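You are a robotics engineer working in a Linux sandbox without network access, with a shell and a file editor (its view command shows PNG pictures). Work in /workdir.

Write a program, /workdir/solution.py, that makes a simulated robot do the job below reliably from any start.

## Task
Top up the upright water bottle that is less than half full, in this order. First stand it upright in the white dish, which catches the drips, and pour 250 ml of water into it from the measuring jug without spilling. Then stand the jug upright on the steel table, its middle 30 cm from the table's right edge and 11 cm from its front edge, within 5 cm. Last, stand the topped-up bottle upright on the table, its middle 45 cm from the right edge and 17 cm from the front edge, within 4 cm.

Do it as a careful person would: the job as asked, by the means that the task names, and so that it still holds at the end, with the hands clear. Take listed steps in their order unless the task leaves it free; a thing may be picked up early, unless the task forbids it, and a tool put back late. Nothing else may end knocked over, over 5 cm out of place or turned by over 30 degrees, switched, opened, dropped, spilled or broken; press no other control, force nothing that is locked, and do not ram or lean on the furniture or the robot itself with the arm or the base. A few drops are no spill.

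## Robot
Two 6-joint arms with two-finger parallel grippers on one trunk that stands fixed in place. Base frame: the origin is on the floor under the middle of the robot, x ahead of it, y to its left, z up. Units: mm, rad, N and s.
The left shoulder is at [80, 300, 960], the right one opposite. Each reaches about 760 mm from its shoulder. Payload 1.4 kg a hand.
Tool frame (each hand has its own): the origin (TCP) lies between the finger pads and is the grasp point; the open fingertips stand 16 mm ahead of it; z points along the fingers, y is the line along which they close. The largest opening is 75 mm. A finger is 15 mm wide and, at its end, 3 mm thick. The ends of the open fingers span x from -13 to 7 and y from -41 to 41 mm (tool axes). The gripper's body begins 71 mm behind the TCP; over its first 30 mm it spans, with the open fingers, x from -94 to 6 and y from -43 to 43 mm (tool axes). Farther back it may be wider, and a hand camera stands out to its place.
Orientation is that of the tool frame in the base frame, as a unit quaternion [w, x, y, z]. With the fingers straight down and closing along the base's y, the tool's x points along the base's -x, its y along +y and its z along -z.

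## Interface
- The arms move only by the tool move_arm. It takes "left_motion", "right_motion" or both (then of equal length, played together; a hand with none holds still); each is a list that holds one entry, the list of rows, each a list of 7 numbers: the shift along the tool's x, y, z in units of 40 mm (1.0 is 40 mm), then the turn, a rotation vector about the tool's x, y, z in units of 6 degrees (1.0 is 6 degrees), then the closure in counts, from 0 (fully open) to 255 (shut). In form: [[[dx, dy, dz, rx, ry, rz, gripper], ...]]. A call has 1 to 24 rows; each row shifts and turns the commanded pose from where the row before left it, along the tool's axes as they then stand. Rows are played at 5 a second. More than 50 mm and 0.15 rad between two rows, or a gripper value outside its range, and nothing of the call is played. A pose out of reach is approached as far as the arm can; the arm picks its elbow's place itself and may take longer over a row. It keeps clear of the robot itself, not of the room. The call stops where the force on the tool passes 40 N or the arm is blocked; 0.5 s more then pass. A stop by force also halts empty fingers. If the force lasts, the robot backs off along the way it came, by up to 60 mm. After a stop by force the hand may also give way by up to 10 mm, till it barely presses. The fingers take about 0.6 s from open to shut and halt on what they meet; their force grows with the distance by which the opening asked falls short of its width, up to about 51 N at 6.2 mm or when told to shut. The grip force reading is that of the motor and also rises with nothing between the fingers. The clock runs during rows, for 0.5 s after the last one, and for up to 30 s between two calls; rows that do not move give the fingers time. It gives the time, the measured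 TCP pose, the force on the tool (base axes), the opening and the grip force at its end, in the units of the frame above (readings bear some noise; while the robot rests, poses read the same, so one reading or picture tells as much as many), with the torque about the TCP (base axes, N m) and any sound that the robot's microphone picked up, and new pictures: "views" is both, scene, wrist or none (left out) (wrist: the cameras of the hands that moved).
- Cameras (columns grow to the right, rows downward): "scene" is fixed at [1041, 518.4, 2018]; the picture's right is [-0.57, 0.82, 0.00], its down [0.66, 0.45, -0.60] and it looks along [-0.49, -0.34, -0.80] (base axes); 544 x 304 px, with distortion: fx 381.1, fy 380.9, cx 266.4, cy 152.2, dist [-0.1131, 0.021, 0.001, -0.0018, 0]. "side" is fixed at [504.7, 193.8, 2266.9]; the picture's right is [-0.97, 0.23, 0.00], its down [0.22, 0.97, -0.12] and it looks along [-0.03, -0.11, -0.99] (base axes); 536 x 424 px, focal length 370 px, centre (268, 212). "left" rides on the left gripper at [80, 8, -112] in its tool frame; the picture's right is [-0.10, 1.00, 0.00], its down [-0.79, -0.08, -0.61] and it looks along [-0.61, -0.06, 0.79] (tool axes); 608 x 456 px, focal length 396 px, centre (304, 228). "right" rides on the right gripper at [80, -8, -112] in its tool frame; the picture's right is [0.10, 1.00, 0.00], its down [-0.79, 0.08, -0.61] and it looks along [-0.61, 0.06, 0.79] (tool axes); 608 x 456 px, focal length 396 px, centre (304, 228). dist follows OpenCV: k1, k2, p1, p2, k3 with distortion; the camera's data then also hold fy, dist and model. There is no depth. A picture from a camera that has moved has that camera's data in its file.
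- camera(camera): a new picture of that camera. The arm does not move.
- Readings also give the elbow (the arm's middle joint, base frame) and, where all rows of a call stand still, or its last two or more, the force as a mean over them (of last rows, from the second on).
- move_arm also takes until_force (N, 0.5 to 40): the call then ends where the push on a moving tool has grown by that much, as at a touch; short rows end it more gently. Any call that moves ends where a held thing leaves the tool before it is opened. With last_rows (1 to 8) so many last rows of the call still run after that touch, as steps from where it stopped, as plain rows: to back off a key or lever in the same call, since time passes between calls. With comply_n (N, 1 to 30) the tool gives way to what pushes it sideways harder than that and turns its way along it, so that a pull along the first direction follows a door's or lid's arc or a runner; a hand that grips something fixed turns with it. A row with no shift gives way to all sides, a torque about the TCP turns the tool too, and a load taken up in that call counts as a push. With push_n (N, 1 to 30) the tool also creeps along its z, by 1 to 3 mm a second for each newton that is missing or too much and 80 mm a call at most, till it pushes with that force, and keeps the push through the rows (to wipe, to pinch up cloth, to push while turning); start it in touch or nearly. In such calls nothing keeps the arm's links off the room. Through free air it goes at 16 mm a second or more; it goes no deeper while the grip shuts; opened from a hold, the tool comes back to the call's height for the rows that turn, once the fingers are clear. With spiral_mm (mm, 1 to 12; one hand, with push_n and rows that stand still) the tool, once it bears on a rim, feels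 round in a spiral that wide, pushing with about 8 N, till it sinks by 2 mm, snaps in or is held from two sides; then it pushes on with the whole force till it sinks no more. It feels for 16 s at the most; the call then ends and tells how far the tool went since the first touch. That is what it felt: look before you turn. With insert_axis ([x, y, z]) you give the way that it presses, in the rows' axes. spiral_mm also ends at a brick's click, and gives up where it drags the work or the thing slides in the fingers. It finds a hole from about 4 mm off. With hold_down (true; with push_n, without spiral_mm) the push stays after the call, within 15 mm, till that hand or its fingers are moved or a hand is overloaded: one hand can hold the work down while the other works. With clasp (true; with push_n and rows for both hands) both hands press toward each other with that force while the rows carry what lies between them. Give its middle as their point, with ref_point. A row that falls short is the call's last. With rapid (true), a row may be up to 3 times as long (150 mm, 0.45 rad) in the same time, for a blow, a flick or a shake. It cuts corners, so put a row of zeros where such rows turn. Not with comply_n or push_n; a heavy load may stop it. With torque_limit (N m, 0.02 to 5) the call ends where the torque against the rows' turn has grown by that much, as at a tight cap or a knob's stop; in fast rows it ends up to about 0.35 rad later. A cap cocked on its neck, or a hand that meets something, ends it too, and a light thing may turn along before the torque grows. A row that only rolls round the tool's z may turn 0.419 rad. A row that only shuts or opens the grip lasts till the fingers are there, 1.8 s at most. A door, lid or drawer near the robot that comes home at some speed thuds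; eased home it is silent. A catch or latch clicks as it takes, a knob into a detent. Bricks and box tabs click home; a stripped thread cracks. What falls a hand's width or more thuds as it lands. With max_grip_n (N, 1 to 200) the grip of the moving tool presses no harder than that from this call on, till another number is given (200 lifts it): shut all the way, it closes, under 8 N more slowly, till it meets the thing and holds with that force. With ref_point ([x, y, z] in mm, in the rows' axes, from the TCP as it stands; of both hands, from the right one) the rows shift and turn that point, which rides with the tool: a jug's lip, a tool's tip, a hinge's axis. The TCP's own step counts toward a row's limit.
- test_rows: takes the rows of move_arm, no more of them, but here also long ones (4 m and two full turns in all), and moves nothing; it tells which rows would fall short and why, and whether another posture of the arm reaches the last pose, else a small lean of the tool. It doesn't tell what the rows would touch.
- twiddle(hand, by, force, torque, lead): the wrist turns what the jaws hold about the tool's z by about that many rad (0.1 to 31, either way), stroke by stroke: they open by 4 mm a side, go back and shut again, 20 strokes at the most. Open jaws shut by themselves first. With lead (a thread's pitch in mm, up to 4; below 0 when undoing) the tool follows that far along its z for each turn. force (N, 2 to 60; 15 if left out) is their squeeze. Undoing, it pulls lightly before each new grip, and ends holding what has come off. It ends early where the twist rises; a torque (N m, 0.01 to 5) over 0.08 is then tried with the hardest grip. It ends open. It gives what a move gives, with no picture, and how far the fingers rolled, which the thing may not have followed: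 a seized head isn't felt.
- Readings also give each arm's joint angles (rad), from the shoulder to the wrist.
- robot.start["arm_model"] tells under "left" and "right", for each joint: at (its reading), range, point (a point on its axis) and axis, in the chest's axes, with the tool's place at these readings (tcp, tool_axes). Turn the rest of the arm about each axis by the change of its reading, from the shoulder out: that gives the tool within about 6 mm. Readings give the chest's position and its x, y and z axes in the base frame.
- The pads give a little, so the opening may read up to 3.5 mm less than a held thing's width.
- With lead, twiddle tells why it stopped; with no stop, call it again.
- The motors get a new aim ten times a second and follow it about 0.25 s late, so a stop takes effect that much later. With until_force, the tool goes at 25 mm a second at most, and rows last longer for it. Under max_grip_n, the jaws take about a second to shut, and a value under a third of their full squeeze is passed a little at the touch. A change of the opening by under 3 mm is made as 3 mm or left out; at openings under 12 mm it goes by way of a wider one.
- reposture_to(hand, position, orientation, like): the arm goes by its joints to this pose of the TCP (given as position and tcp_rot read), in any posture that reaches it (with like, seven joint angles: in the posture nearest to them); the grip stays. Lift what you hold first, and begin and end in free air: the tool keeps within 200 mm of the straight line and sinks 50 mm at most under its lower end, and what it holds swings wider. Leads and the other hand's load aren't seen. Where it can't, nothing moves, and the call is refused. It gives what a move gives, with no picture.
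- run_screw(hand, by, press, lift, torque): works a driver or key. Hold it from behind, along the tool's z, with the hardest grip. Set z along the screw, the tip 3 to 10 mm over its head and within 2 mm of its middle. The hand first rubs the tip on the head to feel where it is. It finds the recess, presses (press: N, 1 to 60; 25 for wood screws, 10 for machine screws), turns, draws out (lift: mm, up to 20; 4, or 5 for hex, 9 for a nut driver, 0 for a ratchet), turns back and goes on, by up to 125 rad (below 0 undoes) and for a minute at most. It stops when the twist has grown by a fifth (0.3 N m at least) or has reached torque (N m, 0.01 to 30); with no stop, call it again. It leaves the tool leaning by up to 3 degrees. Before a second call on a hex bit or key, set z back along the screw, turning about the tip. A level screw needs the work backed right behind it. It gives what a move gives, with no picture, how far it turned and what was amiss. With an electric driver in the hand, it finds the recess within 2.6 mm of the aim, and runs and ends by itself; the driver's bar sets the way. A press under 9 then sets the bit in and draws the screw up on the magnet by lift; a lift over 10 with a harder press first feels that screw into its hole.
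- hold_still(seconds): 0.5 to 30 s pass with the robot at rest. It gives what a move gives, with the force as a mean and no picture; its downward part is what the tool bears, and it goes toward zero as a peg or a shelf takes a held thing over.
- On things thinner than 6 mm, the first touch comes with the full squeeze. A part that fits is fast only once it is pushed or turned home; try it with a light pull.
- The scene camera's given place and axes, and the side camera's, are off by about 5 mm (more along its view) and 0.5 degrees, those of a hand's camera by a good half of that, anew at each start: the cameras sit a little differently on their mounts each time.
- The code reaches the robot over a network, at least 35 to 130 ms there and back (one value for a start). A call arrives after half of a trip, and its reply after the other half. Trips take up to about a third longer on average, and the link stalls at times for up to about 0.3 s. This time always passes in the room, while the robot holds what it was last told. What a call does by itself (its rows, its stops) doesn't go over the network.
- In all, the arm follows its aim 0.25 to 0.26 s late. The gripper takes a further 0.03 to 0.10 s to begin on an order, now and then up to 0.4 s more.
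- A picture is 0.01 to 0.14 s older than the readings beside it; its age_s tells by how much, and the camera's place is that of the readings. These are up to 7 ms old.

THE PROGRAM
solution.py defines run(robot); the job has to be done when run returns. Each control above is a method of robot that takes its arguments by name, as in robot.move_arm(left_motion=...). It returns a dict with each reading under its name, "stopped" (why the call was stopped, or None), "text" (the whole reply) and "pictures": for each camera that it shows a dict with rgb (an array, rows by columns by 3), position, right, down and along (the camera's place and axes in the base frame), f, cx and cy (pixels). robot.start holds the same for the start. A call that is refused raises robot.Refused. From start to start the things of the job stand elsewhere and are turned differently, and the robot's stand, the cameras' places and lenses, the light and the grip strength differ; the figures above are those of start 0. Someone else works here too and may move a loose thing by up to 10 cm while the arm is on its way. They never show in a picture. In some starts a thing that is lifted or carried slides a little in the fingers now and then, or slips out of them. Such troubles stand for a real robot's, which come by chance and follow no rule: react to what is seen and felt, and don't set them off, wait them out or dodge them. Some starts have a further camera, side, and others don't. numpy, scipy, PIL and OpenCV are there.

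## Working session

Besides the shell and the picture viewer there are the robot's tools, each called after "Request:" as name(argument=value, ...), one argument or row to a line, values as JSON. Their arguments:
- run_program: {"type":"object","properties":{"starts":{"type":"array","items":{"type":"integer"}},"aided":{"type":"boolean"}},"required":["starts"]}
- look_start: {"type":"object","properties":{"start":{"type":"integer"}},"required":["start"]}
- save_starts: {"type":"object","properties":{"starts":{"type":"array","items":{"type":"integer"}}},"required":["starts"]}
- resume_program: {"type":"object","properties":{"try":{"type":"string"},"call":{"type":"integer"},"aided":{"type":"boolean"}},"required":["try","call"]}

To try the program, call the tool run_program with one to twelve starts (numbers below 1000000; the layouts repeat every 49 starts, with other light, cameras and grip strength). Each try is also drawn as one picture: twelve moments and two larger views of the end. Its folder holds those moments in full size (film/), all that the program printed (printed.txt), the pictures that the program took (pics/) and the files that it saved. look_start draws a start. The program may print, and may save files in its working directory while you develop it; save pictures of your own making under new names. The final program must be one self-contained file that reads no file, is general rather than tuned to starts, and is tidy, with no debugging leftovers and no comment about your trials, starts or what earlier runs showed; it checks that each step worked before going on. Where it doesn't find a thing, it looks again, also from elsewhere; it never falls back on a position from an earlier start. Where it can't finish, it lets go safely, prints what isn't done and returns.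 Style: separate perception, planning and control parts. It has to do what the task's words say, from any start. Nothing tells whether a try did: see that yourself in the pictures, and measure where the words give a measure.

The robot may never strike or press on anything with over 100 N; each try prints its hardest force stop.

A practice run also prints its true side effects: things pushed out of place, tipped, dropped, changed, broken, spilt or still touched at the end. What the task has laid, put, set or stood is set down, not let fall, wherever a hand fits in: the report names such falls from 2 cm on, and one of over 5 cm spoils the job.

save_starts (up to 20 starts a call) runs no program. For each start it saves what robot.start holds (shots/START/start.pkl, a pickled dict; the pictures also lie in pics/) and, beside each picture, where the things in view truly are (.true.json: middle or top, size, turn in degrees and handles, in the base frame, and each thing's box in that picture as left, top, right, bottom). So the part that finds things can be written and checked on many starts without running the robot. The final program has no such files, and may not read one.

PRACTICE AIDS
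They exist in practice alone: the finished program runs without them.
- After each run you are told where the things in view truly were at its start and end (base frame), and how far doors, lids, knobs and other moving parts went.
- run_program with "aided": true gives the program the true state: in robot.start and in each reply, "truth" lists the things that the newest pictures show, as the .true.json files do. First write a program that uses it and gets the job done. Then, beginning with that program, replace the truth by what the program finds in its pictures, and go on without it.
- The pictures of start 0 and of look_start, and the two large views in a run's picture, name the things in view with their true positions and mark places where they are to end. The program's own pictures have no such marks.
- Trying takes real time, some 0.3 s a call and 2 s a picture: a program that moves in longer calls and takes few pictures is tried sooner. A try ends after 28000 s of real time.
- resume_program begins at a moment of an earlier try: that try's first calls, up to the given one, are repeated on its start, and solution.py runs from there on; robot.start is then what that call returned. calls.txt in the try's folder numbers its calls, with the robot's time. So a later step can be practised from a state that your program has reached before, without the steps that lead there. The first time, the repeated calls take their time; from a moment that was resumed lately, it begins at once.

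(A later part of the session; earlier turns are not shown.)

```bash
cd /workdir && wc -l src/* && cat src/20_shapes* && cat src/30_edges*
```

```text
    31 src/00_head.py
   206 src/10_geometry.py
   224 src/20_shapes.py
   288 src/30_edges.py
   221 src/50_world.py
   225 src/55_lookout.py
   429 src/60_plan.py
   124 src/70_arm.py
   197 src/80_skills.py
   138 src/85_pour.py
   212 src/90_job.py
  2295 total
# ======================================================================================
# Perception: the shapes of the things (origin in the middle of the foot, z up)
# ======================================================================================

EDGE, BRIGHT, BLUE, RIDGE, GLINT = range(5)  # how a contour shows in a picture


def labelled(points, normals, kind):
    """A contour: its points, their outward normals across the line of sight, and their kinds."""
    return points, normals, np.full(len(points), kind)


def curve_contour(eye, points, directions, outward, kind):
    normals = unit(np.cross(points - eye, directions))
    normals *= np.where((normals * outward).sum(1) < 0, -1, 1)[:, None]
    return labelled(points, normals, kind)


def ring_contour(eye, radius, height, count, kind):
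    points, outward = circle(radius, height, count)
    return curve_contour(eye, points, np.cross(UP, outward), outward, kind)


def joined(*contours):
    return [np.concatenate(column) for column in zip(*contours)]


def chosen(contour, keep):
    return [column[keep] for column in contour]


class Solid:
    """A body of revolution, given by (radius, height) pairs from the foot up."""
    HULL = ()  # upright cylinders (x, radius, bottom, top) that enclose the whole thing
    BLUENESS = (-0.6, 0.35)  # the range of log(blue / red) in its middle
    BESIDE = np.array([-8.0, -5.0, 5.0, 8.0])  # pixels outward of its contour, where no edge should be
    ROUND = True

    def __init__(self, profile, spacing):
        self.samples, directions = resampled(profile, spacing)
        self.slopes = -directions[:, 0] / np.maximum(directions[:, 1], 1e-3)
        self.axis = np.outer(np.linspace(0.1, 0.85, 12) * profile[-1][1], UP)
        self.skin = np.concatenate([circle(radius, height, radius // 7 + 1)[0] + (x, 0, 0)
                                    for x, radius, bottom, top in self.HULL
                                    for height in np.linspace(bottom, top, (top - bottom) // 70 + 2)])

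    def radius_at(self, height):
        return np.interp(height, self.samples[:, 1], self.samples[:, 0], left=-99, right=-99)

    def distance(self, points):
        x, radius, bottom, top = np.transpose(self.HULL)
        beside = np.hypot(points[..., :1] - x, points[..., 1:2]) - radius
        beyond = np.maximum(bottom - points[..., 2:], points[..., 2:] - top)
        return box_distance(np.stack([beside, beyond], -1)).min(-1)

    def covers(self, eye, points, margin, in_front=True):
        """Whether the lines of sight to the points pass through the body."""
        rays = points - eye
        radii, heights = self.samples.T
        rise = np.where(np.abs(rays[:, 2:]) < 1e-6, 1e-6, rays[:, 2:])
        nearest = -(rays[:, :2] @ eye[:2])[:, None] / (rays[:, :2] ** 2).sum(1, keepdims=True)
        reach = np.c_[(heights - eye[2]) / rise, nearest]
        limits = np.c_[np.broadcast_to(radii, (len(rays), len(radii))), self.radius_at(eye[2] + nearest * rise)]
        inside = (norm(eye[:2] + reach[..., None] * rays[:, None, :2]) < limits + margin) & (reach > 0)
        return (inside & (reach < 1) if in_front else inside).any(1)

    def silhouette(self, eye, kind):
        radii, heights = self.samples.T
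        cosine = (radii - self.slopes * (eye[2] - heights)) / max(norm(eye[:2]), 1e-3)
        keep = np.tile(np.abs(cosine) < 1, 2)
        half = np.arccos(np.clip(cosine, -1, 1))
        outward = heading(bearing(eye) + np.r_[half, -half])[:, :2]
        points = np.c_[outward * np.tile(radii, 2)[:, None], np.tile(heights, 2)][keep]
        return labelled(points, unit(np.c_[outward, np.tile(self.slopes, 2)])[keep], kind)

    def outer(self, eye, *contours):
        """Those contour points that stand against the background."""
        contour = joined(*contours)
        return chosen(contour, ~self.covers(eye, contour[0], -0.4, in_front=False))


def box_distance(excess):
    """The signed distance to a box, from how far a point lies outside it along each axis."""
    return norm(np.maximum(excess, 0)) + np.minimum(excess.max(-1), 0)


class Dish(Solid):
    HULL = [(0, 61, 0, 41)]
    FLOOR = np.array([0.0, 0.0, 4.0])
    RIM, SLANT = (57.0, 41.0), 0.2  # radius and height
    SLACK = 22.0  # between its wall and a bottle in its middle

    def __init__(self):
        super().__init__([(50.7, 0), (58.5, 38)], 5)

    def contours(self, eye):
        return joined(ring_contour(eye, 61.2, 40, 64, BRIGHT),
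                      self.outer(eye, self.silhouette(eye, EDGE), ring_contour(eye, 50.7, 0, 28, EDGE)))


class Bottle(Solid):
    HULL = [(0, 32, 0, 195), (0, 16, 195, 233)]
    BLUENESS, BESIDE = (0.05, 3), np.array([5.0, 8.0])
    MOUTH = np.array([0.0, 0.0, 232.5])
    WALL, EMPTY_WEIGHT = 0.2, 0.25

    def __init__(self):
        super().__init__([(28.3, 1.5), (31.7, 6.5), (31.9, 48), (31.6, 86), (31.2, 98), (29.6, 110),
                          (27.6, 122), (25.4, 134), (26.5, 146), (29.1, 158), (31.4, 170), (31.3, 182),
                          (28.5, 192), (22.5, 200), (17.6, 206), (12.2, 211), (12.9, 220), (12.6, 232)], 4)
        self.levels = np.arange(3.0, 232.0)
        self.volumes = np.cumsum(np.pi * (self.radius_at(self.levels) - self.WALL) ** 2) / 1000

    def volume(self, level):
        return np.interp(level, self.levels, self.volumes)

    def level(self, volume):
        return np.interp(volume, self.volumes, self.levels)

    def contours(self, eye):
        return self.outer(eye, self.silhouette(eye, BLUE), ring_contour(eye, 28.3, 1.2, 36, BLUE),
                          ring_contour(eye, 12.6, 232.5, 32, BLUE))


class BareJug(Solid):
    """The jug without its spout and handle, for as long as their direction is unknown."""
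    HULL = [(0, 105, 0, 145)]
    HEIGHT, SLANT, SPOUT = 144.8, 0.0675, 0.0
    RIM = (58.0, HEIGHT - 2)

    def __init__(self):
        super().__init__([(50.6, 1.7), (59.9, 139.3)], 7)
        angles = np.linspace(-np.pi, np.pi, 361)
        spout = self.SPOUT * np.exp(-np.abs(angles / 0.3) ** 1.93)
        rim = heading(angles) * (58.6 + spout)[:, None] + UP * self.HEIGHT
        self.rim, self.front_rim = resampled(rim, 4.5), resampled(rim[160:201], 4.5)
        heights = np.r_[8:112:7, 112:143:3][:, None]
        radii = 50.5 + self.SLANT * heights + spout * np.clip((heights - 122) / 22.8, 0, 1) ** 1.2
        self.wall = heading(angles) * radii[..., None] + UP * heights[..., None]
        self.wall_normals = unit(np.cross(np.gradient(self.wall, axis=1), np.gradient(self.wall, axis=0)))

    def contours(self, eye):
        points, directions = self.rim
        rim = curve_contour(eye, points, directions, points * (1, 1, 0), RIDGE)
        facing = (self.wall_normals * (self.wall - eye)).sum(-1)
        grazed = np.nonzero(facing[:, 1:] * facing[:, :-1] < 0)
        return joined(rim, self.outer(eye, labelled(self.wall[grazed], self.wall_normals[grazed], EDGE),
                                      ring_contour(eye, 50.6, 1.7, 48, EDGE)))


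class Jug(BareJug):
    """x points to the spout; the handle's bar stands on the other side."""
    HULL = [(0, 56, 0, 75), (0, 60, 75, 145), (60, 11, 125, 145), (-93, 12, 28, 136), (-72, 12, 122, 137)]
    SPOUT, ROUND = 11.6, False
    MIDDLE = np.array([-8.0, 0.0, 0.0])
    LIP = np.array([70.3, 0.0, BareJug.HEIGHT])
    FRONT = np.array([LIP, (58.7, 0, 122), (50.6, 0, 0)])  # the wall under the lip

    def __init__(self):
        super().__init__()
        self.bar = resampled([(-60, 0, 129.6), (-84.5, 0, 131), (-93, 0, 127.4), (-96.4, 0, 119), (-93, 0, 32)], 5)
        self.tilts = rad(np.arange(0, 96, 2))
        self.capacities = np.array([self._capacity(tilt) for tilt in self.tilts])

    def _capacity(self, tilt):
        x, z, _ = lattice(np.arange(-59, 60, 2), np.arange(5, 145, 2)).T
        widths = 2 * np.sqrt(np.maximum((47.4 + self.SLANT * z) ** 2 - x ** 2, 0))
        depths = (self.LIP[2] - z) * np.cos(tilt) - (self.LIP[0] - x) * np.sin(tilt)
        return (widths * np.clip(depths / 2 + 0.5, 0, 1)).sum() * 4 / 1000

    def capacity(self, tilt):
        """How much it holds at this tilt."""
        return np.interp(tilt, self.tilts, self.capacities)

    def brimming_tilt(self, volume):
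        return np.interp(-volume, -self.capacities, self.tilts)

    def bar_sides(self, eye):
        """The bar's middle line, the direction across it as seen, and the way to its contour."""
        points, directions = self.bar
        across = unit(np.cross(points - eye, directions))
        axes = np.array([5.6, 11.3, 5.6])
        return points, across, axes ** 2 * across / norm(axes * across)[..., None]

    def contours(self, eye):
        points, across, reach = self.bar_sides(eye)
        bar = joined(labelled(points + reach, across, EDGE), labelled(points - reach, -across, EDGE))
        return joined(super().contours(eye), chosen(bar, ~self.covers(eye, bar[0], 1)))


class TableTop:
    """The origin is the front right corner. The front edge and a seam near the right edge glint."""
    BESIDE, ROUND = Solid.BESIDE, False

    def __init__(self, width):
        lines = [((0, 0), (0, width), GLINT), ((0, 38), (250, 38), GLINT), ((0, 0), (210, 0), EDGE)]
        self.lines = [(*resampled(np.c_[(start, end), (0, 0)], 6), kind) for start, end, kind in lines]

    def contours(self, eye):
        return joined(*(curve_contour(eye, points, directions, np.cross(directions, UP), kind)
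                        for points, directions, kind in self.lines))


class Balls:
    """An arm or a thing, as far as it hides others."""

    def __init__(self, centres, radii):
        self.centres, self.radii = centres, radii

    def covers(self, eye, points, margin):
        return (self.sight_gaps(eye, points) < margin).any(-1)

    def sight_gaps(self, eye, points):
        """By how much each line of sight misses each ball."""
        rays, centres = (points - eye)[..., None, :], self.centres - eye[..., None, :]
        shares = np.clip((rays * centres).sum(-1) / norm(rays) ** 2, 0, 1)
        return norm(rays * shares[..., None] - centres) - self.radii


TABLE, CORNER = TableTop(1200), TableTop(250)
DISH, BOTTLE, JUG, BARE_JUG = Dish(), Bottle(), Jug(), BareJug()
WATER_WEIGHT = 0.00981  # N for each ml


# ======================================================================================
# Perception: pictures, and the fit of a shape's contours to their edges
# ======================================================================================

# The own gripper in the left hand's picture, wide open and shut (the right one is mirrored).
FINGERS_OPEN = np.array([
    [(197, 188), (158, 238), (36, 350), (25, 378), (100, 456), (207, 456), (208, 205)],
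    [(403, 170), (447, 218), (557, 303), (603, 380), (560, 456), (432, 456), (397, 200)]])
FINGERS_SHUT = np.array([
    [(299, 178), (275, 228), (197, 335), (186, 362), (170, 456), (315, 456), (305, 195)],
    [(305, 178), (335, 226), (418, 318), (440, 372), (520, 456), (315, 456), (300, 195)]])
RACK = np.array([(110, 424), (305, 418), (305, 366), (590, 348), (560, 456), (110, 456)])
RACK_SHUT = np.array([(90, 412), (175, 378), (450, 356), (525, 395), (525, 456), (90, 456)])


class Picture:
    """One camera picture with its lens, the pixels not hidden by the hand, and its edges."""

    def __init__(self, name, data, opening=75.0, scale=1.0):
        self.name = name
        self.frame = pose(data["position"], nearest_rotation(np.c_[data["right"], data["down"], data["along"]]))
        self.focal = np.array([data["f"], data.get("fy", data["f"])]) * scale
        self.centre = np.array([data["cx"], data["cy"]]) * scale - 0.5
        self.distortion = data.get("dist")
        self.rgb = cv2.resize(np.asarray(data["rgb"], np.uint8), None, fx=scale, fy=scale, interpolation=cv2.INTER_AREA)
        self.log = np.log(cv2.GaussianBlur(self.rgb.astype(np.float32), (0, 0), 0.8) + 20)
        self.clear = self._clear_pixels(opening)
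        self._maps = {}

    def _clear_pixels(self, opening):
        hidden = np.zeros((456, 608), np.uint8)
        share = np.clip(opening / 75, 0, 1)
        for part in [*(FINGERS_OPEN * share + FINGERS_SHUT * (1 - share)), RACK * share + RACK_SHUT * (1 - share)]:
            cv2.fillPoly(hidden, [np.int32(part)], 1)
        hidden = cv2.flip(hidden, 1) if self.name == "right" else hidden
        hidden = cv2.dilate(hidden, cv2.getStructuringElement(cv2.MORPH_ELLIPSE, (27, 27)))
        hidden = cv2.resize(hidden, self.rgb.shape[1::-1], interpolation=cv2.INTER_NEAREST)
        hidden[:3], hidden[-3:], hidden[:, :3], hidden[:, -3:] = 1, 1, 1, 1
        return hidden == 0

    def pixels(self, points):
        """Where points, given in the camera's frame, show."""
        xy = points[..., :2] / np.maximum(points[..., 2:], 1.0)
        if self.distortion is not None:
            k1, k2, p1, p2, k3 = self.distortion
            x, y = xy[..., 0], xy[..., 1]
            r2 = np.minimum(x * x + y * y, 1.5)
            scale = 1 + r2 * (k1 + r2 * (k2 + r2 * k3))
            xy = np.stack([x * scale + 2 * p1 * x * y + p2 * (r2 + 2 * x * x),
                           y * scale + 2 * p2 * x * y + p1 * (r2 + 2 * y * y)], -1)
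        return xy * self.focal + self.centre

    def lookup(self, image, pixels):
        """The nearest pixel's value; the border's for what lies outside."""
        rows, columns = self.clear.shape
        return image[..., np.clip(np.rint(pixels[..., 1]), 0, rows - 1).astype(int),
                     np.clip(np.rint(pixels[..., 0]), 0, columns - 1).astype(int)]

    def sees(self, points, blockers=()):
        """Which points show. blockers are (solid, pose in the camera's frame) pairs."""
        seen = (points[..., 2] > 30) & self.lookup(self.clear, self.pixels(points))
        for solid, frame in blockers:
            back = inverse(frame)
            seen &= ~solid.covers(origin(back), apply(back, points.reshape(-1, 3)), margin=3).reshape(seen.shape)
        return seen

    def depth_in_view(self, points):
        """How many pixels the points show inside the clear part of the picture (below 0 outside)."""
        if "depth" not in self._maps:
            inner, outer = (cv2.distanceTransform(np.uint8(mask), cv2.DIST_L2, 3) for mask in (self.clear, ~self.clear))
            self._maps["depth"] = inner - outer
        pixels = self.pixels(points)
        beyond = norm(pixels - np.clip(pixels, 0, self.clear.shape[::-1]))
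        return np.maximum(self.lookup(self._maps["depth"], pixels) - beyond, -1000) - 1000 * (points[..., 2] < 30)

    def sample(self, pixels):
        """Log colours at sub-pixel places (an array of rows by columns by 2)."""
        pixels = np.ascontiguousarray(np.clip(pixels, -9999, 9999), np.float32)
        return cv2.remap(self.log, pixels, None, cv2.INTER_LINEAR, borderMode=cv2.BORDER_REPLICATE)

    def strength(self, kinds, pixels, normals, offsets):
        """Evidence (0 to 1) for each contour point at each offset along its outward normal."""
        along = normals[:, ::-1] * (1, -1)
        line = pixels[:, None] + offsets[:, None] * normals[:, None]

        def band(across):
            places = line + across * normals[:, None]
            return [self.sample(places + side * along[:, None]) for side in (-2, 0, 2)]

        def mean(across):
            return sum(band(across)) / 3

        before, middle, after = band(0)
        middle = (before + middle + after) / 3
        return edge_evidence(kinds[:, None], mean(-1) - mean(1), (after - before) / 2,
                             middle - mean(-2.5), middle - mean(2.5))

    def coarse_map(self, kind, sector):
        """Evidence near each pixel for a contour whose normal lies in one of 16 sectors."""
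        sector %= 16 if kind in (BRIGHT, BLUE) else 8
        if (kind, sector) not in self._maps:
            normal = heading(sector * np.pi / 8)[:2]
            along = normal[::-1] * (1, -1)

            def moved(image, by):
                return cv2.warpAffine(image, np.c_[np.eye(2), -by], image.shape[1::-1],
                                      borderMode=cv2.BORDER_REPLICATE)

            before, after = moved(self.log, -2 * along), moved(self.log, 2 * along)
            mean = (before + self.log + after) / 3
            sides = [mean - moved(mean, side * normal) for side in (-2.5, 2.5)] if kind >= RIDGE else [0, 0]
            evidence = edge_evidence(kind, moved(mean, -normal) - moved(mean, normal),
                                     (after - before) / 2, *sides)
            evidence = cv2.GaussianBlur(cv2.dilate(evidence, np.ones((3, 3))), (0, 0), 1.2)
            evidence -= 0.7 * cv2.blur(evidence, (21, 21))
            self._maps[kind, sector] = np.where(self.clear, evidence, 0.04).astype(np.float16)
        return self._maps[kind, sector]


def edge_evidence(kinds, fall, drift, over_inside, over_outside):
    """Rates colour changes across (fall) and along (drift) a contour, by the contour's kind."""
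    def size(change):
        return np.sqrt(np.einsum("...c,...c->...", change, change) / 3)

    def light(change):
        return (change[..., 0] + change[..., 1] + change[..., 2]) / 3

    rules = {
        EDGE: lambda: size(fall) / 0.05,
        BRIGHT: lambda: light(fall) / 0.10,
        BLUE: lambda: np.maximum(fall[..., 2] - fall[..., 0], 0) / 0.14 + size(fall) / 0.16,
        RIDGE: lambda: np.minimum(light(over_inside), light(over_outside)) / 0.035,
        GLINT: lambda: (np.abs(light(over_inside + over_outside)) - np.abs(light(over_inside - over_outside))
                        + 2 * size(drift)) / 0.2,
    }
    value = sum((kinds == kind) * rules[kind]() for kind in np.unique(kinds).tolist())
    value = np.maximum(value - size(drift) / 0.12, 0).astype(np.float32)
    return value / (1 + value)


class Outline:
    """The visible contour points of a shape in a picture, and how they move with its pose."""

    def __init__(self, picture, shape, frame, blockers=()):
        """frame is the shape's pose in the camera's frame."""
        points, normals, kinds = shape.contours(origin(inverse(frame)))
        seen = apply(frame, points)
        keep = picture.sees(seen, blockers)
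        self.share = keep.mean() if len(keep) else 0.0
        points, self.kinds, seen = points[keep], kinds[keep], seen[keep]
        self.pixels = picture.pixels(seen)
        self.normals = unit((normals[keep] @ frame[:3, :3].T)[:, :2])
        axes = np.broadcast_to(np.eye(3), (len(seen), 3, 3))
        motion = np.concatenate([axes, np.cross(axes, points[:, None])], 1) @ frame[:3, :3].T
        steps = np.array([0.1, 0.1, 0.1, 1e-3, 1e-3, 1e-3])[:, None]
        self.flow = (picture.pixels(seen[:, None] + motion * steps) - self.pixels[:, None]) / steps

    def coarse_scores(self, picture, steps):
        """How well the contours meet edges after each of these small steps of the pose."""
        pixels = self.pixels + np.einsum("hk,nkc->hnc", steps, self.flow)
        sectors = np.rint(np.arctan2(self.normals[:, 1], self.normals[:, 0]) * 8 / np.pi).astype(int) % 16
        total = np.zeros(len(steps))
        for kind, sector in set(zip(self.kinds.tolist(), sectors.tolist())):
            group = (self.kinds == kind) & (sectors == sector)
            total += picture.lookup(picture.coarse_map(kind, sector), pixels[:, group]).sum(1, dtype=float)
        return total / max(len(self.pixels), 1)

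    def matches(self, picture, reach):
        """For each point: the offset (pixels) to the best edge within reach, and its evidence."""
        offsets = np.arange(-reach - 0.5, reach + 0.6, 0.5)
        evidence = picture.strength(self.kinds, self.pixels, self.normals, offsets)
        inner = evidence[:, 1:-1]
        peaks = inner * (inner >= evidence[:, :-2]) * (inner >= evidence[:, 2:])
        best = 1 + np.argmax(peaks * np.exp(-0.5 * (offsets[1:-1] / reach) ** 2), 1)
        low, top, high = (evidence[np.arange(len(best)), best + k] for k in (-1, 0, 1))
        fine = np.clip(0.25 * (high - low) / np.maximum(2 * top - low - high, 1e-6), -0.25, 0.25)
        return offsets[best] + fine, peaks[np.arange(len(best)), best - 1]


Fit = namedtuple("Fit", "frame information pull score share surprise")
Fit.__doc__ = """A shape's fitted pose in the camera's frame. information and pull are the normal
equations of the edges alone, for a step from that pose; share tells how much of the contours is
in view, and surprise how many standard deviations the pose lies off the expected one."""


def refine_fit(picture, shape, expected, spread, step, blockers=(), reaches=(4, 3, 2, 1.5, 1.5)):
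    """Draws a shape's contours onto the nearest edges, beginning a step off the expected pose."""
    prior = np.linalg.inv(spread)
    for reach in reaches:
        outline = Outline(picture, shape, nudged(expected, step), blockers)
        if len(outline.pixels) < 12:
            return None
        offsets, evidence = outline.matches(picture, reach)
        rows = np.einsum("nkc,nc->nk", outline.flow, outline.normals)
        change = np.zeros(6)
        for _ in range(4):
            closeness = 1 / (1 + ((offsets - rows @ change) / (0.5 * reach)) ** 2) ** 2
            weights = evidence ** 2 * closeness * min(1.0, 100 / len(rows)) / 0.8 ** 2
            information = rows.T @ (rows * weights[:, None])
            pull = rows.T @ (weights * (offsets + rows @ step))
            change = np.linalg.solve(information + prior, pull) - step
        step = step + change
    beside = picture.strength(outline.kinds, outline.pixels, outline.normals, shape.BESIDE)
    score = np.mean(evidence * np.sqrt(closeness)) - 0.7 * np.mean(beside)
    return Fit(nudged(expected, step), information, pull - information @ step, score, outline.share,
               np.sqrt(step @ prior @ step))


def fit_shape(picture, shape, expected, spread, blockers=(), tries=4):
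    """The best fit of a shape near its expected pose (with covariance spread), or None."""
    outline = Outline(picture, shape, expected, blockers)
    if len(outline.pixels) < 12:
        return None
    root = np.linalg.cholesky(spread)
    gain = np.einsum("nkc,kj->jnc", outline.flow, root).reshape(6, -1) / np.sqrt(len(outline.pixels))
    axes, sizes, _ = np.linalg.svd(gain, full_matrices=False)
    root = root @ axes

    def rate(draws):
        return outline.coarse_scores(picture, draws @ root.T) - 0.004 * (draws ** 2).sum(-1)

    draws = np.r_[np.zeros((1, 6)), RANDOM.normal(size=(int(np.clip(np.prod(1 + sizes[:3]) * 3, 100, 5000)), 6))]
    draws[:, :3] *= 1.3
    scores, seeds = rate(draws), []
    for _ in range(tries):
        best = draws[np.argmax(scores)]
        scores[norm((draws - best) * sizes) < 6] = -9
        for width in (3.0, 2.0, 1.5, 1.0):
            near = best + np.r_[np.zeros((1, 6)), RANDOM.normal(size=(80, 6)) * np.minimum(width / (sizes + 1e-9), 0.7)]
            best = near[np.argmax(rate(near))]
        if all(norm((best - seed) * sizes) > 1.5 for seed in seeds):
            seeds.append(best)
        if scores.max() == -9:
            break
    fits = [refine_fit(picture, shape, expected, spread, root @ seed, blockers) for seed in seeds]
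    return max(filter(None, fits), key=lambda fit: fit.score - 0.004 * fit.surprise ** 2, default=None)


def scan(picture, shape, plane, low, high, blockers, count):
    """The likeliest poses (in the camera's frame) of a shape that stands on a part of a plane."""
    tile, found = 60, []
    offsets = lattice(np.arange(-30, 30, 4), np.arange(-30, 30, 4), (-8, 0, 8))
    for middle in lattice(*(np.arange(low[k] + tile / 2, high[k] + tile / 2, tile) for k in (0, 1))):
        if picture.sees(apply(plane, middle + shape.skin)).mean() < 0.4:
            continue
        outline = Outline(picture, shape, plane @ pose(middle), blockers)
        scores = outline.coarse_scores(picture, np.c_[offsets, 0 * offsets]) * np.sqrt(outline.share)
        found.append((scores.max(), middle + offsets[np.argmax(scores)]))
    spots = []
    for _, spot in sorted(found, key=lambda entry: -entry[0]):
        if all(apart(spot, other) > 20 for other in spots):
            spots.append(spot)
    return [plane @ pose(spot) for spot in spots[:count]]


def tinted_share(picture, shape, frame, blockers):
    """How much of a shape's middle shows in the right colour."""
    points = apply(frame, shape.axis)
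    colours = picture.sample(picture.pixels(points)[None])[0]
    blueness = colours[:, 2] - colours[:, 0]
    wrong = (blueness < shape.BLUENESS[0]) | (blueness > shape.BLUENESS[1])
    return 1 - np.mean(wrong & picture.sees(points, blockers))


YAWS = rad(np.arange(0, 360, 3))


def yaw_votes(picture, frame, blockers):
    """For the jug turned by each of YAWS about the frame's z: the evidence that its handle shows as a
    pale band, and that its rim bulges to the spout."""
    frames = frame @ standing((0, 0, 0), YAWS)
    eyes = origin(inverse(frames))[:, None]
    points, _, reach = JUG.bar_sides(eyes)
    middles = picture.pixels(apply(frames, points))
    halves = picture.pixels(apply(frames, points + reach)) - middles
    inside = sum(picture.sample(middles + side * (halves - unit(halves))) for side in (-1, 0, 1)) / 3
    outside = np.maximum(*(picture.sample(middles + side * (halves + 2.5 * unit(halves))) for side in (-1, 1)))
    seen = picture.sees(apply(frames, points), [*blockers, (JUG, frame)])
    votes = (np.clip((inside - outside)[..., 0] / 0.1, -1, 1) * seen).mean(1)
    for shape, weight in ((JUG, 0.7), (BARE_JUG, -0.7)):
        points, directions = shape.front_rim
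        normals = unit((np.cross(points - eyes, directions) @ frames[:, :3, :3].swapaxes(1, 2))[..., :2]).reshape(-1, 2)
        points = apply(frames, points).reshape(-1, 3)
        ridges = picture.strength(np.full(len(points), RIDGE), picture.pixels(points), normals, np.arange(-1.0, 2))
        votes += weight * (ridges.max(1) * picture.sees(points, blockers)).reshape(len(YAWS), -1).mean(1)
    return votes
```

```bash
cd /workdir && cat src/55_lookout* && cat t78.py && cat t76.py && cat t77.py
```

```text
WORK_LOW, WORK_HIGH = np.array([10.0, 70.0, 0.0]), np.array([310.0, 850.0, 0.0])  # from the table's corner


def rating(fit):
    return fit.score * min(fit.share / 0.7, 1) ** 0.5 if fit else -1


class Gauge:
    """Reads the water level in the bottle, whose surface shows lighter than what lies above and below it.
    Each picture comes with the bottle's pose in the camera."""
    LEVELS = np.arange(12.0, 196.0)
    ARC = rad(np.r_[-70:71:5, 120:241:12])  # round the surface, from where it shows uppermost
    CLEAR_STEP = 0.12

    def __init__(self):
        self.first_votes = np.zeros(len(self.LEVELS))
        self.first = self.level = None
        self.reference = None

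    def _edges(self, frame):
        """For each level, points on the edge of the surface."""
        eye = origin(inverse(frame))
        angles = bearing(eye) + np.pi * (eye[2] > self.LEVELS)[:, None] + self.ARC
        radii = BOTTLE.radius_at(self.LEVELS) - BOTTLE.WALL
        return apply(frame, heading(angles) * radii[:, None, None] + self.LEVELS[:, None, None] * UP)

    def _steps(self, picture, edges):
        """How much lighter it is just inside each level's surface than just outside."""
        lightness = picture.sample(picture.pixels(edges))[..., :2].mean(-1)
        kernel = np.r_[np.ones(4), 0, -np.ones(4)][:, None] / 4
        return cv2.filter2D(lightness, -1, kernel, borderType=cv2.BORDER_REPLICATE) * np.sign(np.cos(self.ARC))

    def note(self, picture, frame, blockers):
        """Counts one more picture toward the level before pouring, when the bottle is less than half full."""
        if self.first is None:
            edges = self._edges(frame)
            seen = cv2.erode(np.uint8(picture.sees(edges, blockers)), np.ones((9, 1)))
            self.first_votes += np.median((self._steps(picture, edges) * seen)[:, np.abs(self.ARC) < 0.9], 1)
            low = BOTTLE.volume(self.LEVELS) < BOTTLE.volumes[-1] / 2
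            self.level = self.LEVELS[np.argmax(self.first_votes * low)]

    def start(self, picture, frame):
        """Takes the picture that later ones from the same place are compared with."""
        self.first = self.level if self.first is None else self.first
        self.reference = self._steps(picture, self._edges(frame))

    def votes(self, picture, frame, levels):
        """How well these levels agree with the picture, up to 1. An edge that was there before counts less."""
        steps = self._steps(picture, self._edges(frame))
        plain, new = (np.clip(each / self.CLEAR_STEP, -1, 1).mean(1) for each in (steps, steps - self.reference))
        return np.interp(levels, self.LEVELS, 0.4 * plain + 0.6 * new, right=0)

    @property
    def poured(self):
        return 0.0 if self.first is None else BOTTLE.volume(self.level) - BOTTLE.volume(self.first)


class Transfer:
    """Follows the water from the jug to the bottle. What stands above the lip drains off at a known rate,
    so each guess at what the jug held gives a course of the level. The pictures choose among the guesses."""
    GUESSES = np.arange(950.0, 0.0, -2.0)
    CHANGE_COSTS = 0.025 * np.abs(GUESSES - GUESSES[:, None])  # in votes, of going over to another guess
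    DRAIN_TIME, FAINT_VOTE = 3.6, 0.1

    def __init__(self, gauge, clock):
        self.gauge, self.clock, self.volume = gauge, clock, BOTTLE.volume(gauge.level)
        self.amounts, self.scores = np.zeros((2, len(self.GUESSES)))
        self.held = self.moved = self.flow = 0.0  # by the best guess
        self.faint_looks = 0  # in a row

    def follow(self, picture, frame, tilt, clock):
        heads = np.maximum(self.GUESSES - self.amounts - JUG.capacity(tilt), 0)
        lasting = np.exp((self.clock - clock) / self.DRAIN_TIME)
        self.amounts, self.clock = self.amounts + heads * (1 - lasting), clock
        levels = BOTTLE.level(self.volume + self.amounts)
        votes = self.gauge.votes(picture, frame, levels)
        votes = np.where(self.amounts > 0, votes, np.maximum(votes, self.FAINT_VOTE))
        self.scores = (self.scores - self.CHANGE_COSTS).max(1) + votes
        best = np.argmax(self.scores)
        self.held, self.moved, self.gauge.level = self.GUESSES[best], self.amounts[best], levels[best]
        self.flow = heads[best] * lasting / self.DRAIN_TIME
        self.faint_looks = self.faint_looks + 1 if votes[best] < self.FAINT_VOTE else 0


class Lookout:
    """Brings the world up to date with pictures from the hand cameras."""
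    FAIR = {"table": 0.26, "dish": 0.28, "bottle": 0.17, "jug": 0.17}  # scores of a fit that is believed
    NEW = {"table": 0.33, "dish": 0.36, "bottle": 0.28, "jug": 0.23}  # ratings of one in a new place
    SURE = {"dish": 0.45, "bottle": 0.34, "jug": 0.3}  # and of one that needs no search for a better
    NUDGE = 130.0  # how far from its place a thing is sought again
    STARTLING = 4.5  # standard deviations

    def __init__(self, robot, world):
        self.robot, self.world, self.gauge = robot, world, Gauge()
        self.yaw_votes = np.zeros(len(YAWS))

    def picture(self, limb, scale=1.0):
        return Picture(limb.hand, self.robot.camera(camera=limb.hand)["pictures"][limb.hand], limb.opening, scale)

    def find_table(self, limb):
        """Seeks the table's front right corner. Tells whether it was seen."""
        world, picture = self.world, self.picture(limb)
        frame, spread = world.forecast(limb, world.table)
        spread[:2, :2] /= 4
        fit = max((fit_shape(picture, CORNER, frame @ pose(offset), spread, self._blockers(limb, world.table))
                   for offset in lattice((-60, 0, 60), (-60, 0, 60))), key=rating)
        if rating(fit) > self.NEW["table"]:
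            world.absorb(limb, world.table, fit)
            world.table.found = True
        return world.table.found

    def look(self, limb, things):
        """Takes a picture and tells which of the things it shows. Known ones go first, for they tell
        where the camera is."""
        picture = self.picture(limb)
        known, new = ([thing for thing in things if thing.found == found] for found in (True, False))
        seen = [thing for thing in known if self.locate(limb, picture, thing)]
        self.track(limb, picture, self.world.table)
        return seen + [thing for thing in new if self.locate(limb, picture, thing)]

    def glance(self, limb, thing):
        """A look at what lies right before the limb's own fingers."""
        return self.track(limb, self.picture(limb, 0.5), thing)

    def track(self, limb, picture, thing, tries=3, least=0.0):
        """Refines a thing's pose where it is expected. Gives the fit's score, or 0 if it wasn't seen there."""
        fit = self._fit_in_place(limb, picture, thing, thing.shape, tries)
        if not fit or fit.score < max(self.FAIR[thing.name], least) or fit.surprise > self.STARTLING:
            return 0.0
        self.world.absorb(limb, thing, fit)
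        return fit.score

    def locate(self, limb, picture, thing):
        """Like track, but also finds a thing that is new, has been moved or has slid in the fingers."""
        world = self.world
        if thing.sure and picture.sees(apply(inverse(limb.camera()) @ thing.pose, thing.shape.skin)).mean() < 0.35:
            return False
        shape = BARE_JUG if thing is world.jug and not thing.holder else thing.shape
        fit = self._fit_in_place(limb, picture, thing, shape, 3) if thing.found else None
        fit = None if fit and fit.share < 0.3 else fit
        anew = bool(fit) and fit.surprise > self.STARTLING
        if anew or rating(fit) < self.SURE[thing.name]:
            other = self._fit_slid(limb, picture, thing) if thing.holder else self._search(limb, picture, thing, shape)
            if rating(other) > max(rating(fit) + 0.03, self.NEW[thing.name]):
                fit = self._refit(limb, picture, thing, shape, other) if thing.found else None
                anew = rating(fit) < rating(other) - 0.04 or fit.surprise > self.STARTLING
                fit = other if anew else fit
        if rating(fit) < (self.NEW if anew else self.FAIR)[thing.name]:
            return False
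        if anew and thing.sure and not thing.holder and apart(origin(limb.camera() @ fit.frame), thing.spot) < 15:
            return True
        if anew:
            self._restart(limb, thing, fit)
        if shape is BARE_JUG:
            self._find_handle(limb, picture, fit)
            fit = self._refit(limb, picture, thing, thing.shape, fit, level=True) or fit
        world.absorb(limb, thing, fit)
        thing.sighted(origin(limb.camera()), anew)
        if thing is world.bottle and thing.sure:
            self.gauge.note(picture, inverse(limb.camera()) @ thing.pose, self._blockers(limb, thing))
        return True

    def _blockers(self, limb, thing):
        world, back = self.world, inverse(limb.camera())
        opaque = [other for other in (world.dish, world.bottle) if other.found and other is not thing]
        return [(world.other(limb).balls(), back)] + [(other.shape, back @ other.pose) for other in opaque]

    def _fit_in_place(self, limb, picture, thing, shape, tries):
        """With no tries, the contours are only drawn to the nearest edges."""
        frame, spread = self.world.forecast(limb, thing)
        blockers = self._blockers(limb, thing)
        if not tries:
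            return refine_fit(picture, shape, frame, spread, np.zeros(6), blockers)
        return fit_shape(picture, shape, frame, spread, blockers, tries)

    def _refit(self, limb, picture, thing, shape, fit, level=False):
        """A fit once more, under the present estimate. A round thing's turn is taken from that."""
        frame, spread = self.world.forecast(limb, thing)
        turn = standing((0, 0, 0), yaw_of(inverse(fit.frame) @ frame) if level or shape.ROUND else 0.0)
        return refine_fit(picture, shape, frame, spread, step_between(frame, fit.frame @ turn),
                          self._blockers(limb, thing))

    def _fit_slid(self, limb, picture, thing):
        frame, spread = self.world.forecast(limb, thing)
        return fit_shape(picture, thing.shape, frame, spread + thing.slide(3), self._blockers(limb, thing), tries=5)

    def _search(self, limb, picture, thing, shape):
        world, blockers = self.world, self._blockers(limb, thing)
        low, high = world.table.spot + WORK_LOW, world.table.spot + WORK_HIGH
        if thing.found and thing.first_eye is None:
            low, high = np.maximum(low, thing.spot - self.NUDGE), np.minimum(high, thing.spot + self.NUDGE)
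        turn = np.degrees(np.sqrt(np.linalg.eigvalsh(world.forecast(limb, world.table)[1][3:, 3:]).max()))
        fits = []
        for frame in scan(picture, shape, inverse(limb.camera()) @ pose(UP * TABLE_HEIGHT), low, high, blockers, 4):
            spread = variances(3, (turn, turn, 0.1))
            spread[:3, :3] += np.outer(*[origin(inverse(frame)) * 0.02] * 2)
            fit = fit_shape(picture, shape, frame, spread, blockers, tries=2)
            if fit and fit.share > 0.55 and tinted_share(picture, shape, fit.frame, blockers) > 0.8:
                fits.append(fit)
        return max(fits, key=rating, default=None)

    def _restart(self, limb, thing, fit):
        """Lets go of the earlier estimate of a thing's pose."""
        if thing.holder:
            self.world.loosen(thing, thing.slide(3))
            return
        frame = limb.camera() @ fit.frame
        if thing is self.world.jug:
            thing.shape, self.yaw_votes = BARE_JUG, 0 * self.yaw_votes
        self.world.stand(thing, origin(frame), yaw_of(frame), 40)

    def _find_handle(self, limb, picture, fit):
        """Notes how the standing jug is turned, once the pictures of it agree on that."""
        jug = self.world.jug
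        if jug.shape is JUG and not jug.sure:
            self.yaw_votes = 0.25 * (np.abs(wrap(YAWS - yaw_of(jug.pose))) < rad(15))
        unturned = fit.frame @ standing((0, 0, 0), -yaw_of(limb.camera() @ fit.frame))
        self.yaw_votes = 0.7 * self.yaw_votes + yaw_votes(picture, unturned, self._blockers(limb, jug))
        yaw = YAWS[np.argmax(self.yaw_votes)]
        lead = self.yaw_votes.max() - self.yaw_votes[np.abs(wrap(YAWS - yaw)) > rad(24)].max()
        if lead > 0.3 and (jug.shape is BARE_JUG or abs(wrap(yaw - yaw_of(jug.pose))) > rad(10)):
            jug.shape = JUG
            self.world.turn(jug, yaw, 5)


from rec import *
# all candidate corner fits in each run's first picture, with per-line scores
class Line(TableTop):
    def __init__(s,k): s.lines=[CORNER.lines[k]]
LINES=[Line(k) for k in range(3)]
def per_line(P,frame):
    out=[]
    for L in LINES:
        o=Outline(P,L,frame)
        if len(o.pixels)<3: out.append((0,0));continue
        off,ev=o.matches(P,1.5);b=P.strength(o.kinds,o.pixels,o.normals,L.BESIDE)
        out.append((np.mean(ev/(1+(off/.75)**2))-.7*b.mean(),len(ev)))
    return out
res={}
part=int(sys.argv[1])
for d in sorted(glob.glob('runs/0[12][0-9]_start*'))[part::2]:
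    if not os.path.exists(d+'/rec.pkl') or int(d[5:8])<19: continue
    R=record(d);n=int(d.split('start')[1]);T=origin(truths(n)['table'])
    W=World(R['start']);k=min(R['est'])
    for c in range(1,k):W.read(R['calls'][c][2])
    L=W.limbs['right'];P=pic(R,k);frame,spread=W.forecast(L,W.table);spread[:2,:2]/=9;fits=[]
    t=time.time()
    for off in lattice((-80,-40,0,40,80),(-80,-40,0,40,80)):
        f=fit_shape(P,CORNER,frame@pose(off),spread,[],tries=3)
        if f:fits.append(f)
    fits.sort(key=lambda f:-rating(f));keep=[]
    for f in fits:
        c=P.pixels(origin(f.frame))
        if all(norm(c-P.pixels(origin(g.frame)))>6 for g in keep):keep.append(f)
    used=P.pixels(origin(inverse(R['est'][k]['cam'])@R['est'][k]['poses']['table']))
    res[d]=(k,keep[:6])
    print(d[5:],' | '.join(f"{'*' if norm(P.pixels(origin(f.frame))-used)<6 else ''}{rating(f):.2f} x{sum(norm(P.pixels(origin(f.frame))-P.pixels(origin(g.frame)))<6 for g in fits)} ("+' '.join(f'{s:.2f}' for s,m in per_line(P,f.frame))+')' for f in keep[:3]),flush=True)
pickle.dump({d:(k,[tuple(f) for f in fs]) for d,(k,fs) in res.items()},open(f'/tmp/tab{part}.pkl','wb'))
from rec import *
for d in sorted(glob.glob('runs/0[12][0-9]_start*')):
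    if not os.path.exists(d+'/rec.pkl') or int(d[5:8])<19: continue
    R=record(d);n=int(d.split('start')[1])
    try:T=origin(truths(n)['table'])
    except Exception: continue
    E=[(k,e) for k,e in R['est'].items() if 'table' in e['poses']]
    if not E: continue
    L=[l for l in open(d+'/log.txt') if 'fit table' in l]
    print(d[5:],T[:2],'first',E[0][0],(origin(E[0][1]['poses']['table'])-T)[:2].round(),'last',(origin(E[-1][1]['poses']['table'])-T)[:2].round(),L[0].split('table')[1].strip(),'n',len(L))
from rec import *
# table overlays: t77.py RUN:call ...
ims=[]
for a in sys.argv[1:]:
    r,n=a.split(':');n=int(n);R=record('runs/'+r);P=pic(R,n);E=R['est'][n];C=inverse(E['cam']);uvs=[]
    for T in (E['poses']['table'],truths(int(r.split('start')[1]))['table']):
        F=C@T;p=apply(F,TABLE.contours(origin(inverse(F)))[0]);uvs.append(P.pixels(p[p[:,2]>30])[::2])
    ims.append(draw(P,uvs,1.4,txt=a,r=5))
mont(ims,2,'v/a.png',1)
```

```bash
cd /workdir && cat src/90_job*
```

```text
# ======================================================================================
# The job
# ======================================================================================

class Job:
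    """Takes the first step that is not done, judged by what the cameras have seen, until none is left."""
    ZONES = [("right", 300), ("right", 570), ("left", 620), ("left", 350), ("left", 780), ("right", 160)]
    MOST_TRIES = 7  # of each step

    def __init__(self, robot):
        self.robot, self.world = robot, World(robot.start)
        self.hands = Hands(robot, self.world)
        self.handler, self.lookout, self.gauge = self.hands.handler, self.hands.lookout, self.hands.lookout.gauge
        self.layout = Layout(self.world, self.handler)
        self.looked_from, self.defeated = [], False

    def run(self):
        tries, step = Counter(), self.hands.rise
        while step and not self.defeated and tries[step.__name__] < self.MOST_TRIES:
            tries[step.__name__] += 1
            if not self.attempt(step) and not self.free_hands():
                break
            step = self.next_step()
        self.free_hands()
        undone = self.undone()
        print("Not done: " + "; ".join(undone) if undone else f"Done: poured {self.gauge.poured:.0f} ml.")

    def attempt(self, step, *arguments):
        """Tells whether the step went through."""
        try:
            step(*arguments)
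            return True
        except (Setback, self.robot.Refused) as trouble:
            print(f"Setback: {trouble}")
            self.defeated |= isinstance(trouble, Defeat)
            return False

    def free_hands(self):
        """Tells whether both hands have put down what they held."""
        for limb in self.world.limbs.values():
            any(self.attempt(self.hands.free, limb) for _ in range(3))
        return not self.hands.grips

    # ----- the state of the job

    def next_step(self):
        world = self.world
        if not world.table.found:
            return self.find_table
        if world.jug.holder:
            return self.stand_jug if self.is_filled() else self.pour
        if not all(thing.sure for thing in world.loose):
            return self.find_things
        in_dish = world.over_dish(world.bottle.spot)
        if not self.is_filled():
            if not in_dish:
                return self.dish_step(pouring=True) or self.stand_bottle_in_dish
            if self.handler.pouring_azimuth(world.bottle.spot)[1] > 1.5:
                return self.stand_bottle_on_table
        if not self.is_filled() or not self.is_jug_placed():
            return self.take_jug if self.handler.handle_strain(world.jug.pose) < 0.5 else self.turn_jug
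        if not self.is_bottle_placed():
            return self.stand_bottle_on_table if in_dish else self.dish_step() or self.stand_bottle_on_table
        return None if self.is_dish_home() else self.dish_step(bottle_stays=True)

    def dish_step(self, pouring=False, bottle_stays=False):
        """The step that moves the dish, where one is needed."""
        spot = self.layout.dish_spot(pouring, bottle_stays)
        return None if spot is None else lambda: self.move_dish(spot)

    def undone(self):
        checks = [(self.is_filled(), f"the pouring ({self.gauge.poured:.0f} ml are in)"),
                  (self.is_jug_placed(), "standing the jug at its place"),
                  (self.is_bottle_placed(), "standing the bottle at its place"),
                  (norm(self.layout.drawn) < DISH_LEEWAY, "putting the dish back")]
        return [name for done, name in checks if not done]

    def is_filled(self):
        return self.gauge.poured > AMOUNT - 2 * Pour.SHORTFALL

    def is_jug_placed(self):
        jug = self.world.jug
        return (jug.sure and not jug.holder
                and apart(apply(jug.pose, JUG.MIDDLE), self.world.table.spot + JUG_GOAL) < JUG_LEEWAY - 8)

    def is_bottle_placed(self):
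        bottle = self.world.bottle
        return (bottle.sure and not bottle.holder and not self.world.over_dish(bottle.spot)
                and apart(bottle.spot, self.world.table.spot + BOTTLE_GOAL) < BOTTLE_LEEWAY - 2)

    def is_dish_home(self):
        return norm(self.layout.drawn) < DISH_LEEWAY - 4

    # ----- looking

    def find_table(self):
        right, corner = self.world.limbs["right"], self.world.table.spot
        self.hands.view(right, [corner + lattice((-65, 5, 75, 145), (-80, -30, 30, 90))],
                        lambda eyes: norm((eyes - corner - (45, 150, 0)) * (0.01, 0.005, 0)), self.looked_from)
        if not self.lookout.find_table(right):
            self.looked_from.append(origin(right.camera()))
            raise Setback("the table's corner is not to be seen")

    def find_things(self):
        world = self.world
        first_time = not any(thing.found for thing in world.loose)
        eyes = []
        for count, (hand, middle) in enumerate(self.ZONES):
            if all(thing.found for thing in world.loose) and not (first_time and count < 4):
                break
            limb, zone = world.limbs[hand], lattice((30, 140, 250), middle + np.array([-110, 0, 110]), (0, 140))
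            self.hands.view(limb, [world.table.spot + zone], shunned=self.looked_from)
            self.lookout.look(limb, world.loose)
            eyes.append(origin(limb.camera()))
        for thing in world.loose:
            if not thing.found:
                self.looked_from += eyes
                raise Setback(f"the {thing.name} is not to be seen")
            if not thing.sure:
                self.hands.seek(thing)

    # ----- the dish and the bottle

    def move_dish(self, spot):
        """Pinches the rim of the empty dish and slides it to a spot."""
        dish, hands = self.world.dish, self.hands
        self.layout.moves += 1
        limb, grip, frame = self.handler.dish_stroke(spot)
        stood = hands.take(limb, dish, grip, [frame])
        try:
            for _ in range(3):
                hands.lead(dish, frame)
                hands.arms[limb].settle(3, origin(dish.frame), rounds=2)
                hands.check(dish)
                if apart(dish.spot, spot) < 3:
                    break
            hands.let_go(limb)
            self.lookout.look(self.world.other(limb), [dish])
        finally:
            self.layout.drawn += (dish.spot - stood) * (1, 1, 0)

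    def stand_bottle_in_dish(self):
        bottle, dish = self.world.bottle, self.world.dish

        def place():
            return self.handler.bottle_pose(dish.spot + DISH.FLOOR)

        self.take_bottle(dish.spot + DISH.FLOOR)
        self.hands.hover(bottle, place, dish)
        self.set_down(bottle, place(), dish)

    def stand_bottle_on_table(self):
        """Where the dish is near, the bottle comes down a little off it and is then moved up to it."""
        bottle, dish = self.world.bottle, self.world.dish

        def place(gap=Layout.TOUCHING + 15):
            spot = self.layout.bottle_spot()
            return self.handler.bottle_pose(spot + unit(spot - dish.spot) * max(gap - apart(spot, dish.spot), 0))

        self.take_bottle(self.layout.bottle_spot())
        self.hands.hover(bottle, place, dish)
        self.hands.lead(bottle, shifted(place(), UP * 10))
        self.set_down(bottle, place(gap=0), dish, self.world.jug)

    def take_bottle(self, spot):
        """Lifts the bottle, clear of the dish's wall, by the grip that suits the spot it is to go to."""
        bottle, dish = self.world.bottle, self.world.dish
        weight = BOTTLE.EMPTY_WEIGHT + WATER_WEIGHT * BOTTLE.volume(self.gauge.level)
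        limb, grip = self.handler.neck_grip(spot, weight)
        self.hands.take(limb, bottle, grip, [standing(spot + UP * LIFT["bottle"] / 2, yaw_of(bottle.pose))], [dish])
        self.hands.lift(bottle, weight, dish.spot if self.world.over_dish(bottle.spot) else None)

    # ----- the jug

    def turn_jug(self):
        """Pinches the rim and slides the jug round, so that its handle comes within reach."""
        jug, limb = self.world.jug, self.handler.pourer
        grip, path = self.handler.jug_stroke()
        self.hands.take(limb, jug, grip, path[1::2])
        arm = self.hands.arms[limb]
        arm.follow(arm.goal[None], STEADY, Handler.SLIDING_LOAD)
        self.hands.lead(jug, path)
        self.hands.let_go(limb)
        self.world.loosen(jug, variances((8, 8, 0), (0, 0, 8)))
        self.lookout.look(self.world.other(limb), [jug])

    def take_jug(self):
        jug = self.world.jug
        self.hands.take(self.handler.pourer, jug, self.handler.handle_grip, [shifted(jug.pose, UP * LIFT["jug"])])
        self.hands.lift(jug, Handler.JUG_WEIGHT - WATER_WEIGHT * self.gauge.poured)

    def pour(self):
        Pour(self.hands).run()

    def stand_jug(self):
        jug, frame = self.world.jug, self.handler.jug_pose()
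        way = [*line_between(jug.pose, shifted(frame, UP * LIFT["jug"]), 3), frame]
        tools = [each @ inverse(jug.frame) for each in way] + [frame @ self.handler.handle_grip.stand_off]
        self.hands.watch(jug.holder, tools, [(jug, each) for each in way], [apply(frame, JUG.skin)])
        self.hands.check(jug, self.world.dish, self.world.bottle)
        jug.holder.centre = apply(jug.frame, Handler.CENTRES["jug"])
        self.hands.hover(jug, lambda: frame)
        self.set_down(jug, frame)

    def set_down(self, thing, frame, *near):
        watcher = self.world.other(thing.holder)
        self.hands.put(thing, frame)
        self.lookout.look(watcher, [*near, thing])


def run(robot):
    Job(robot).run()
```

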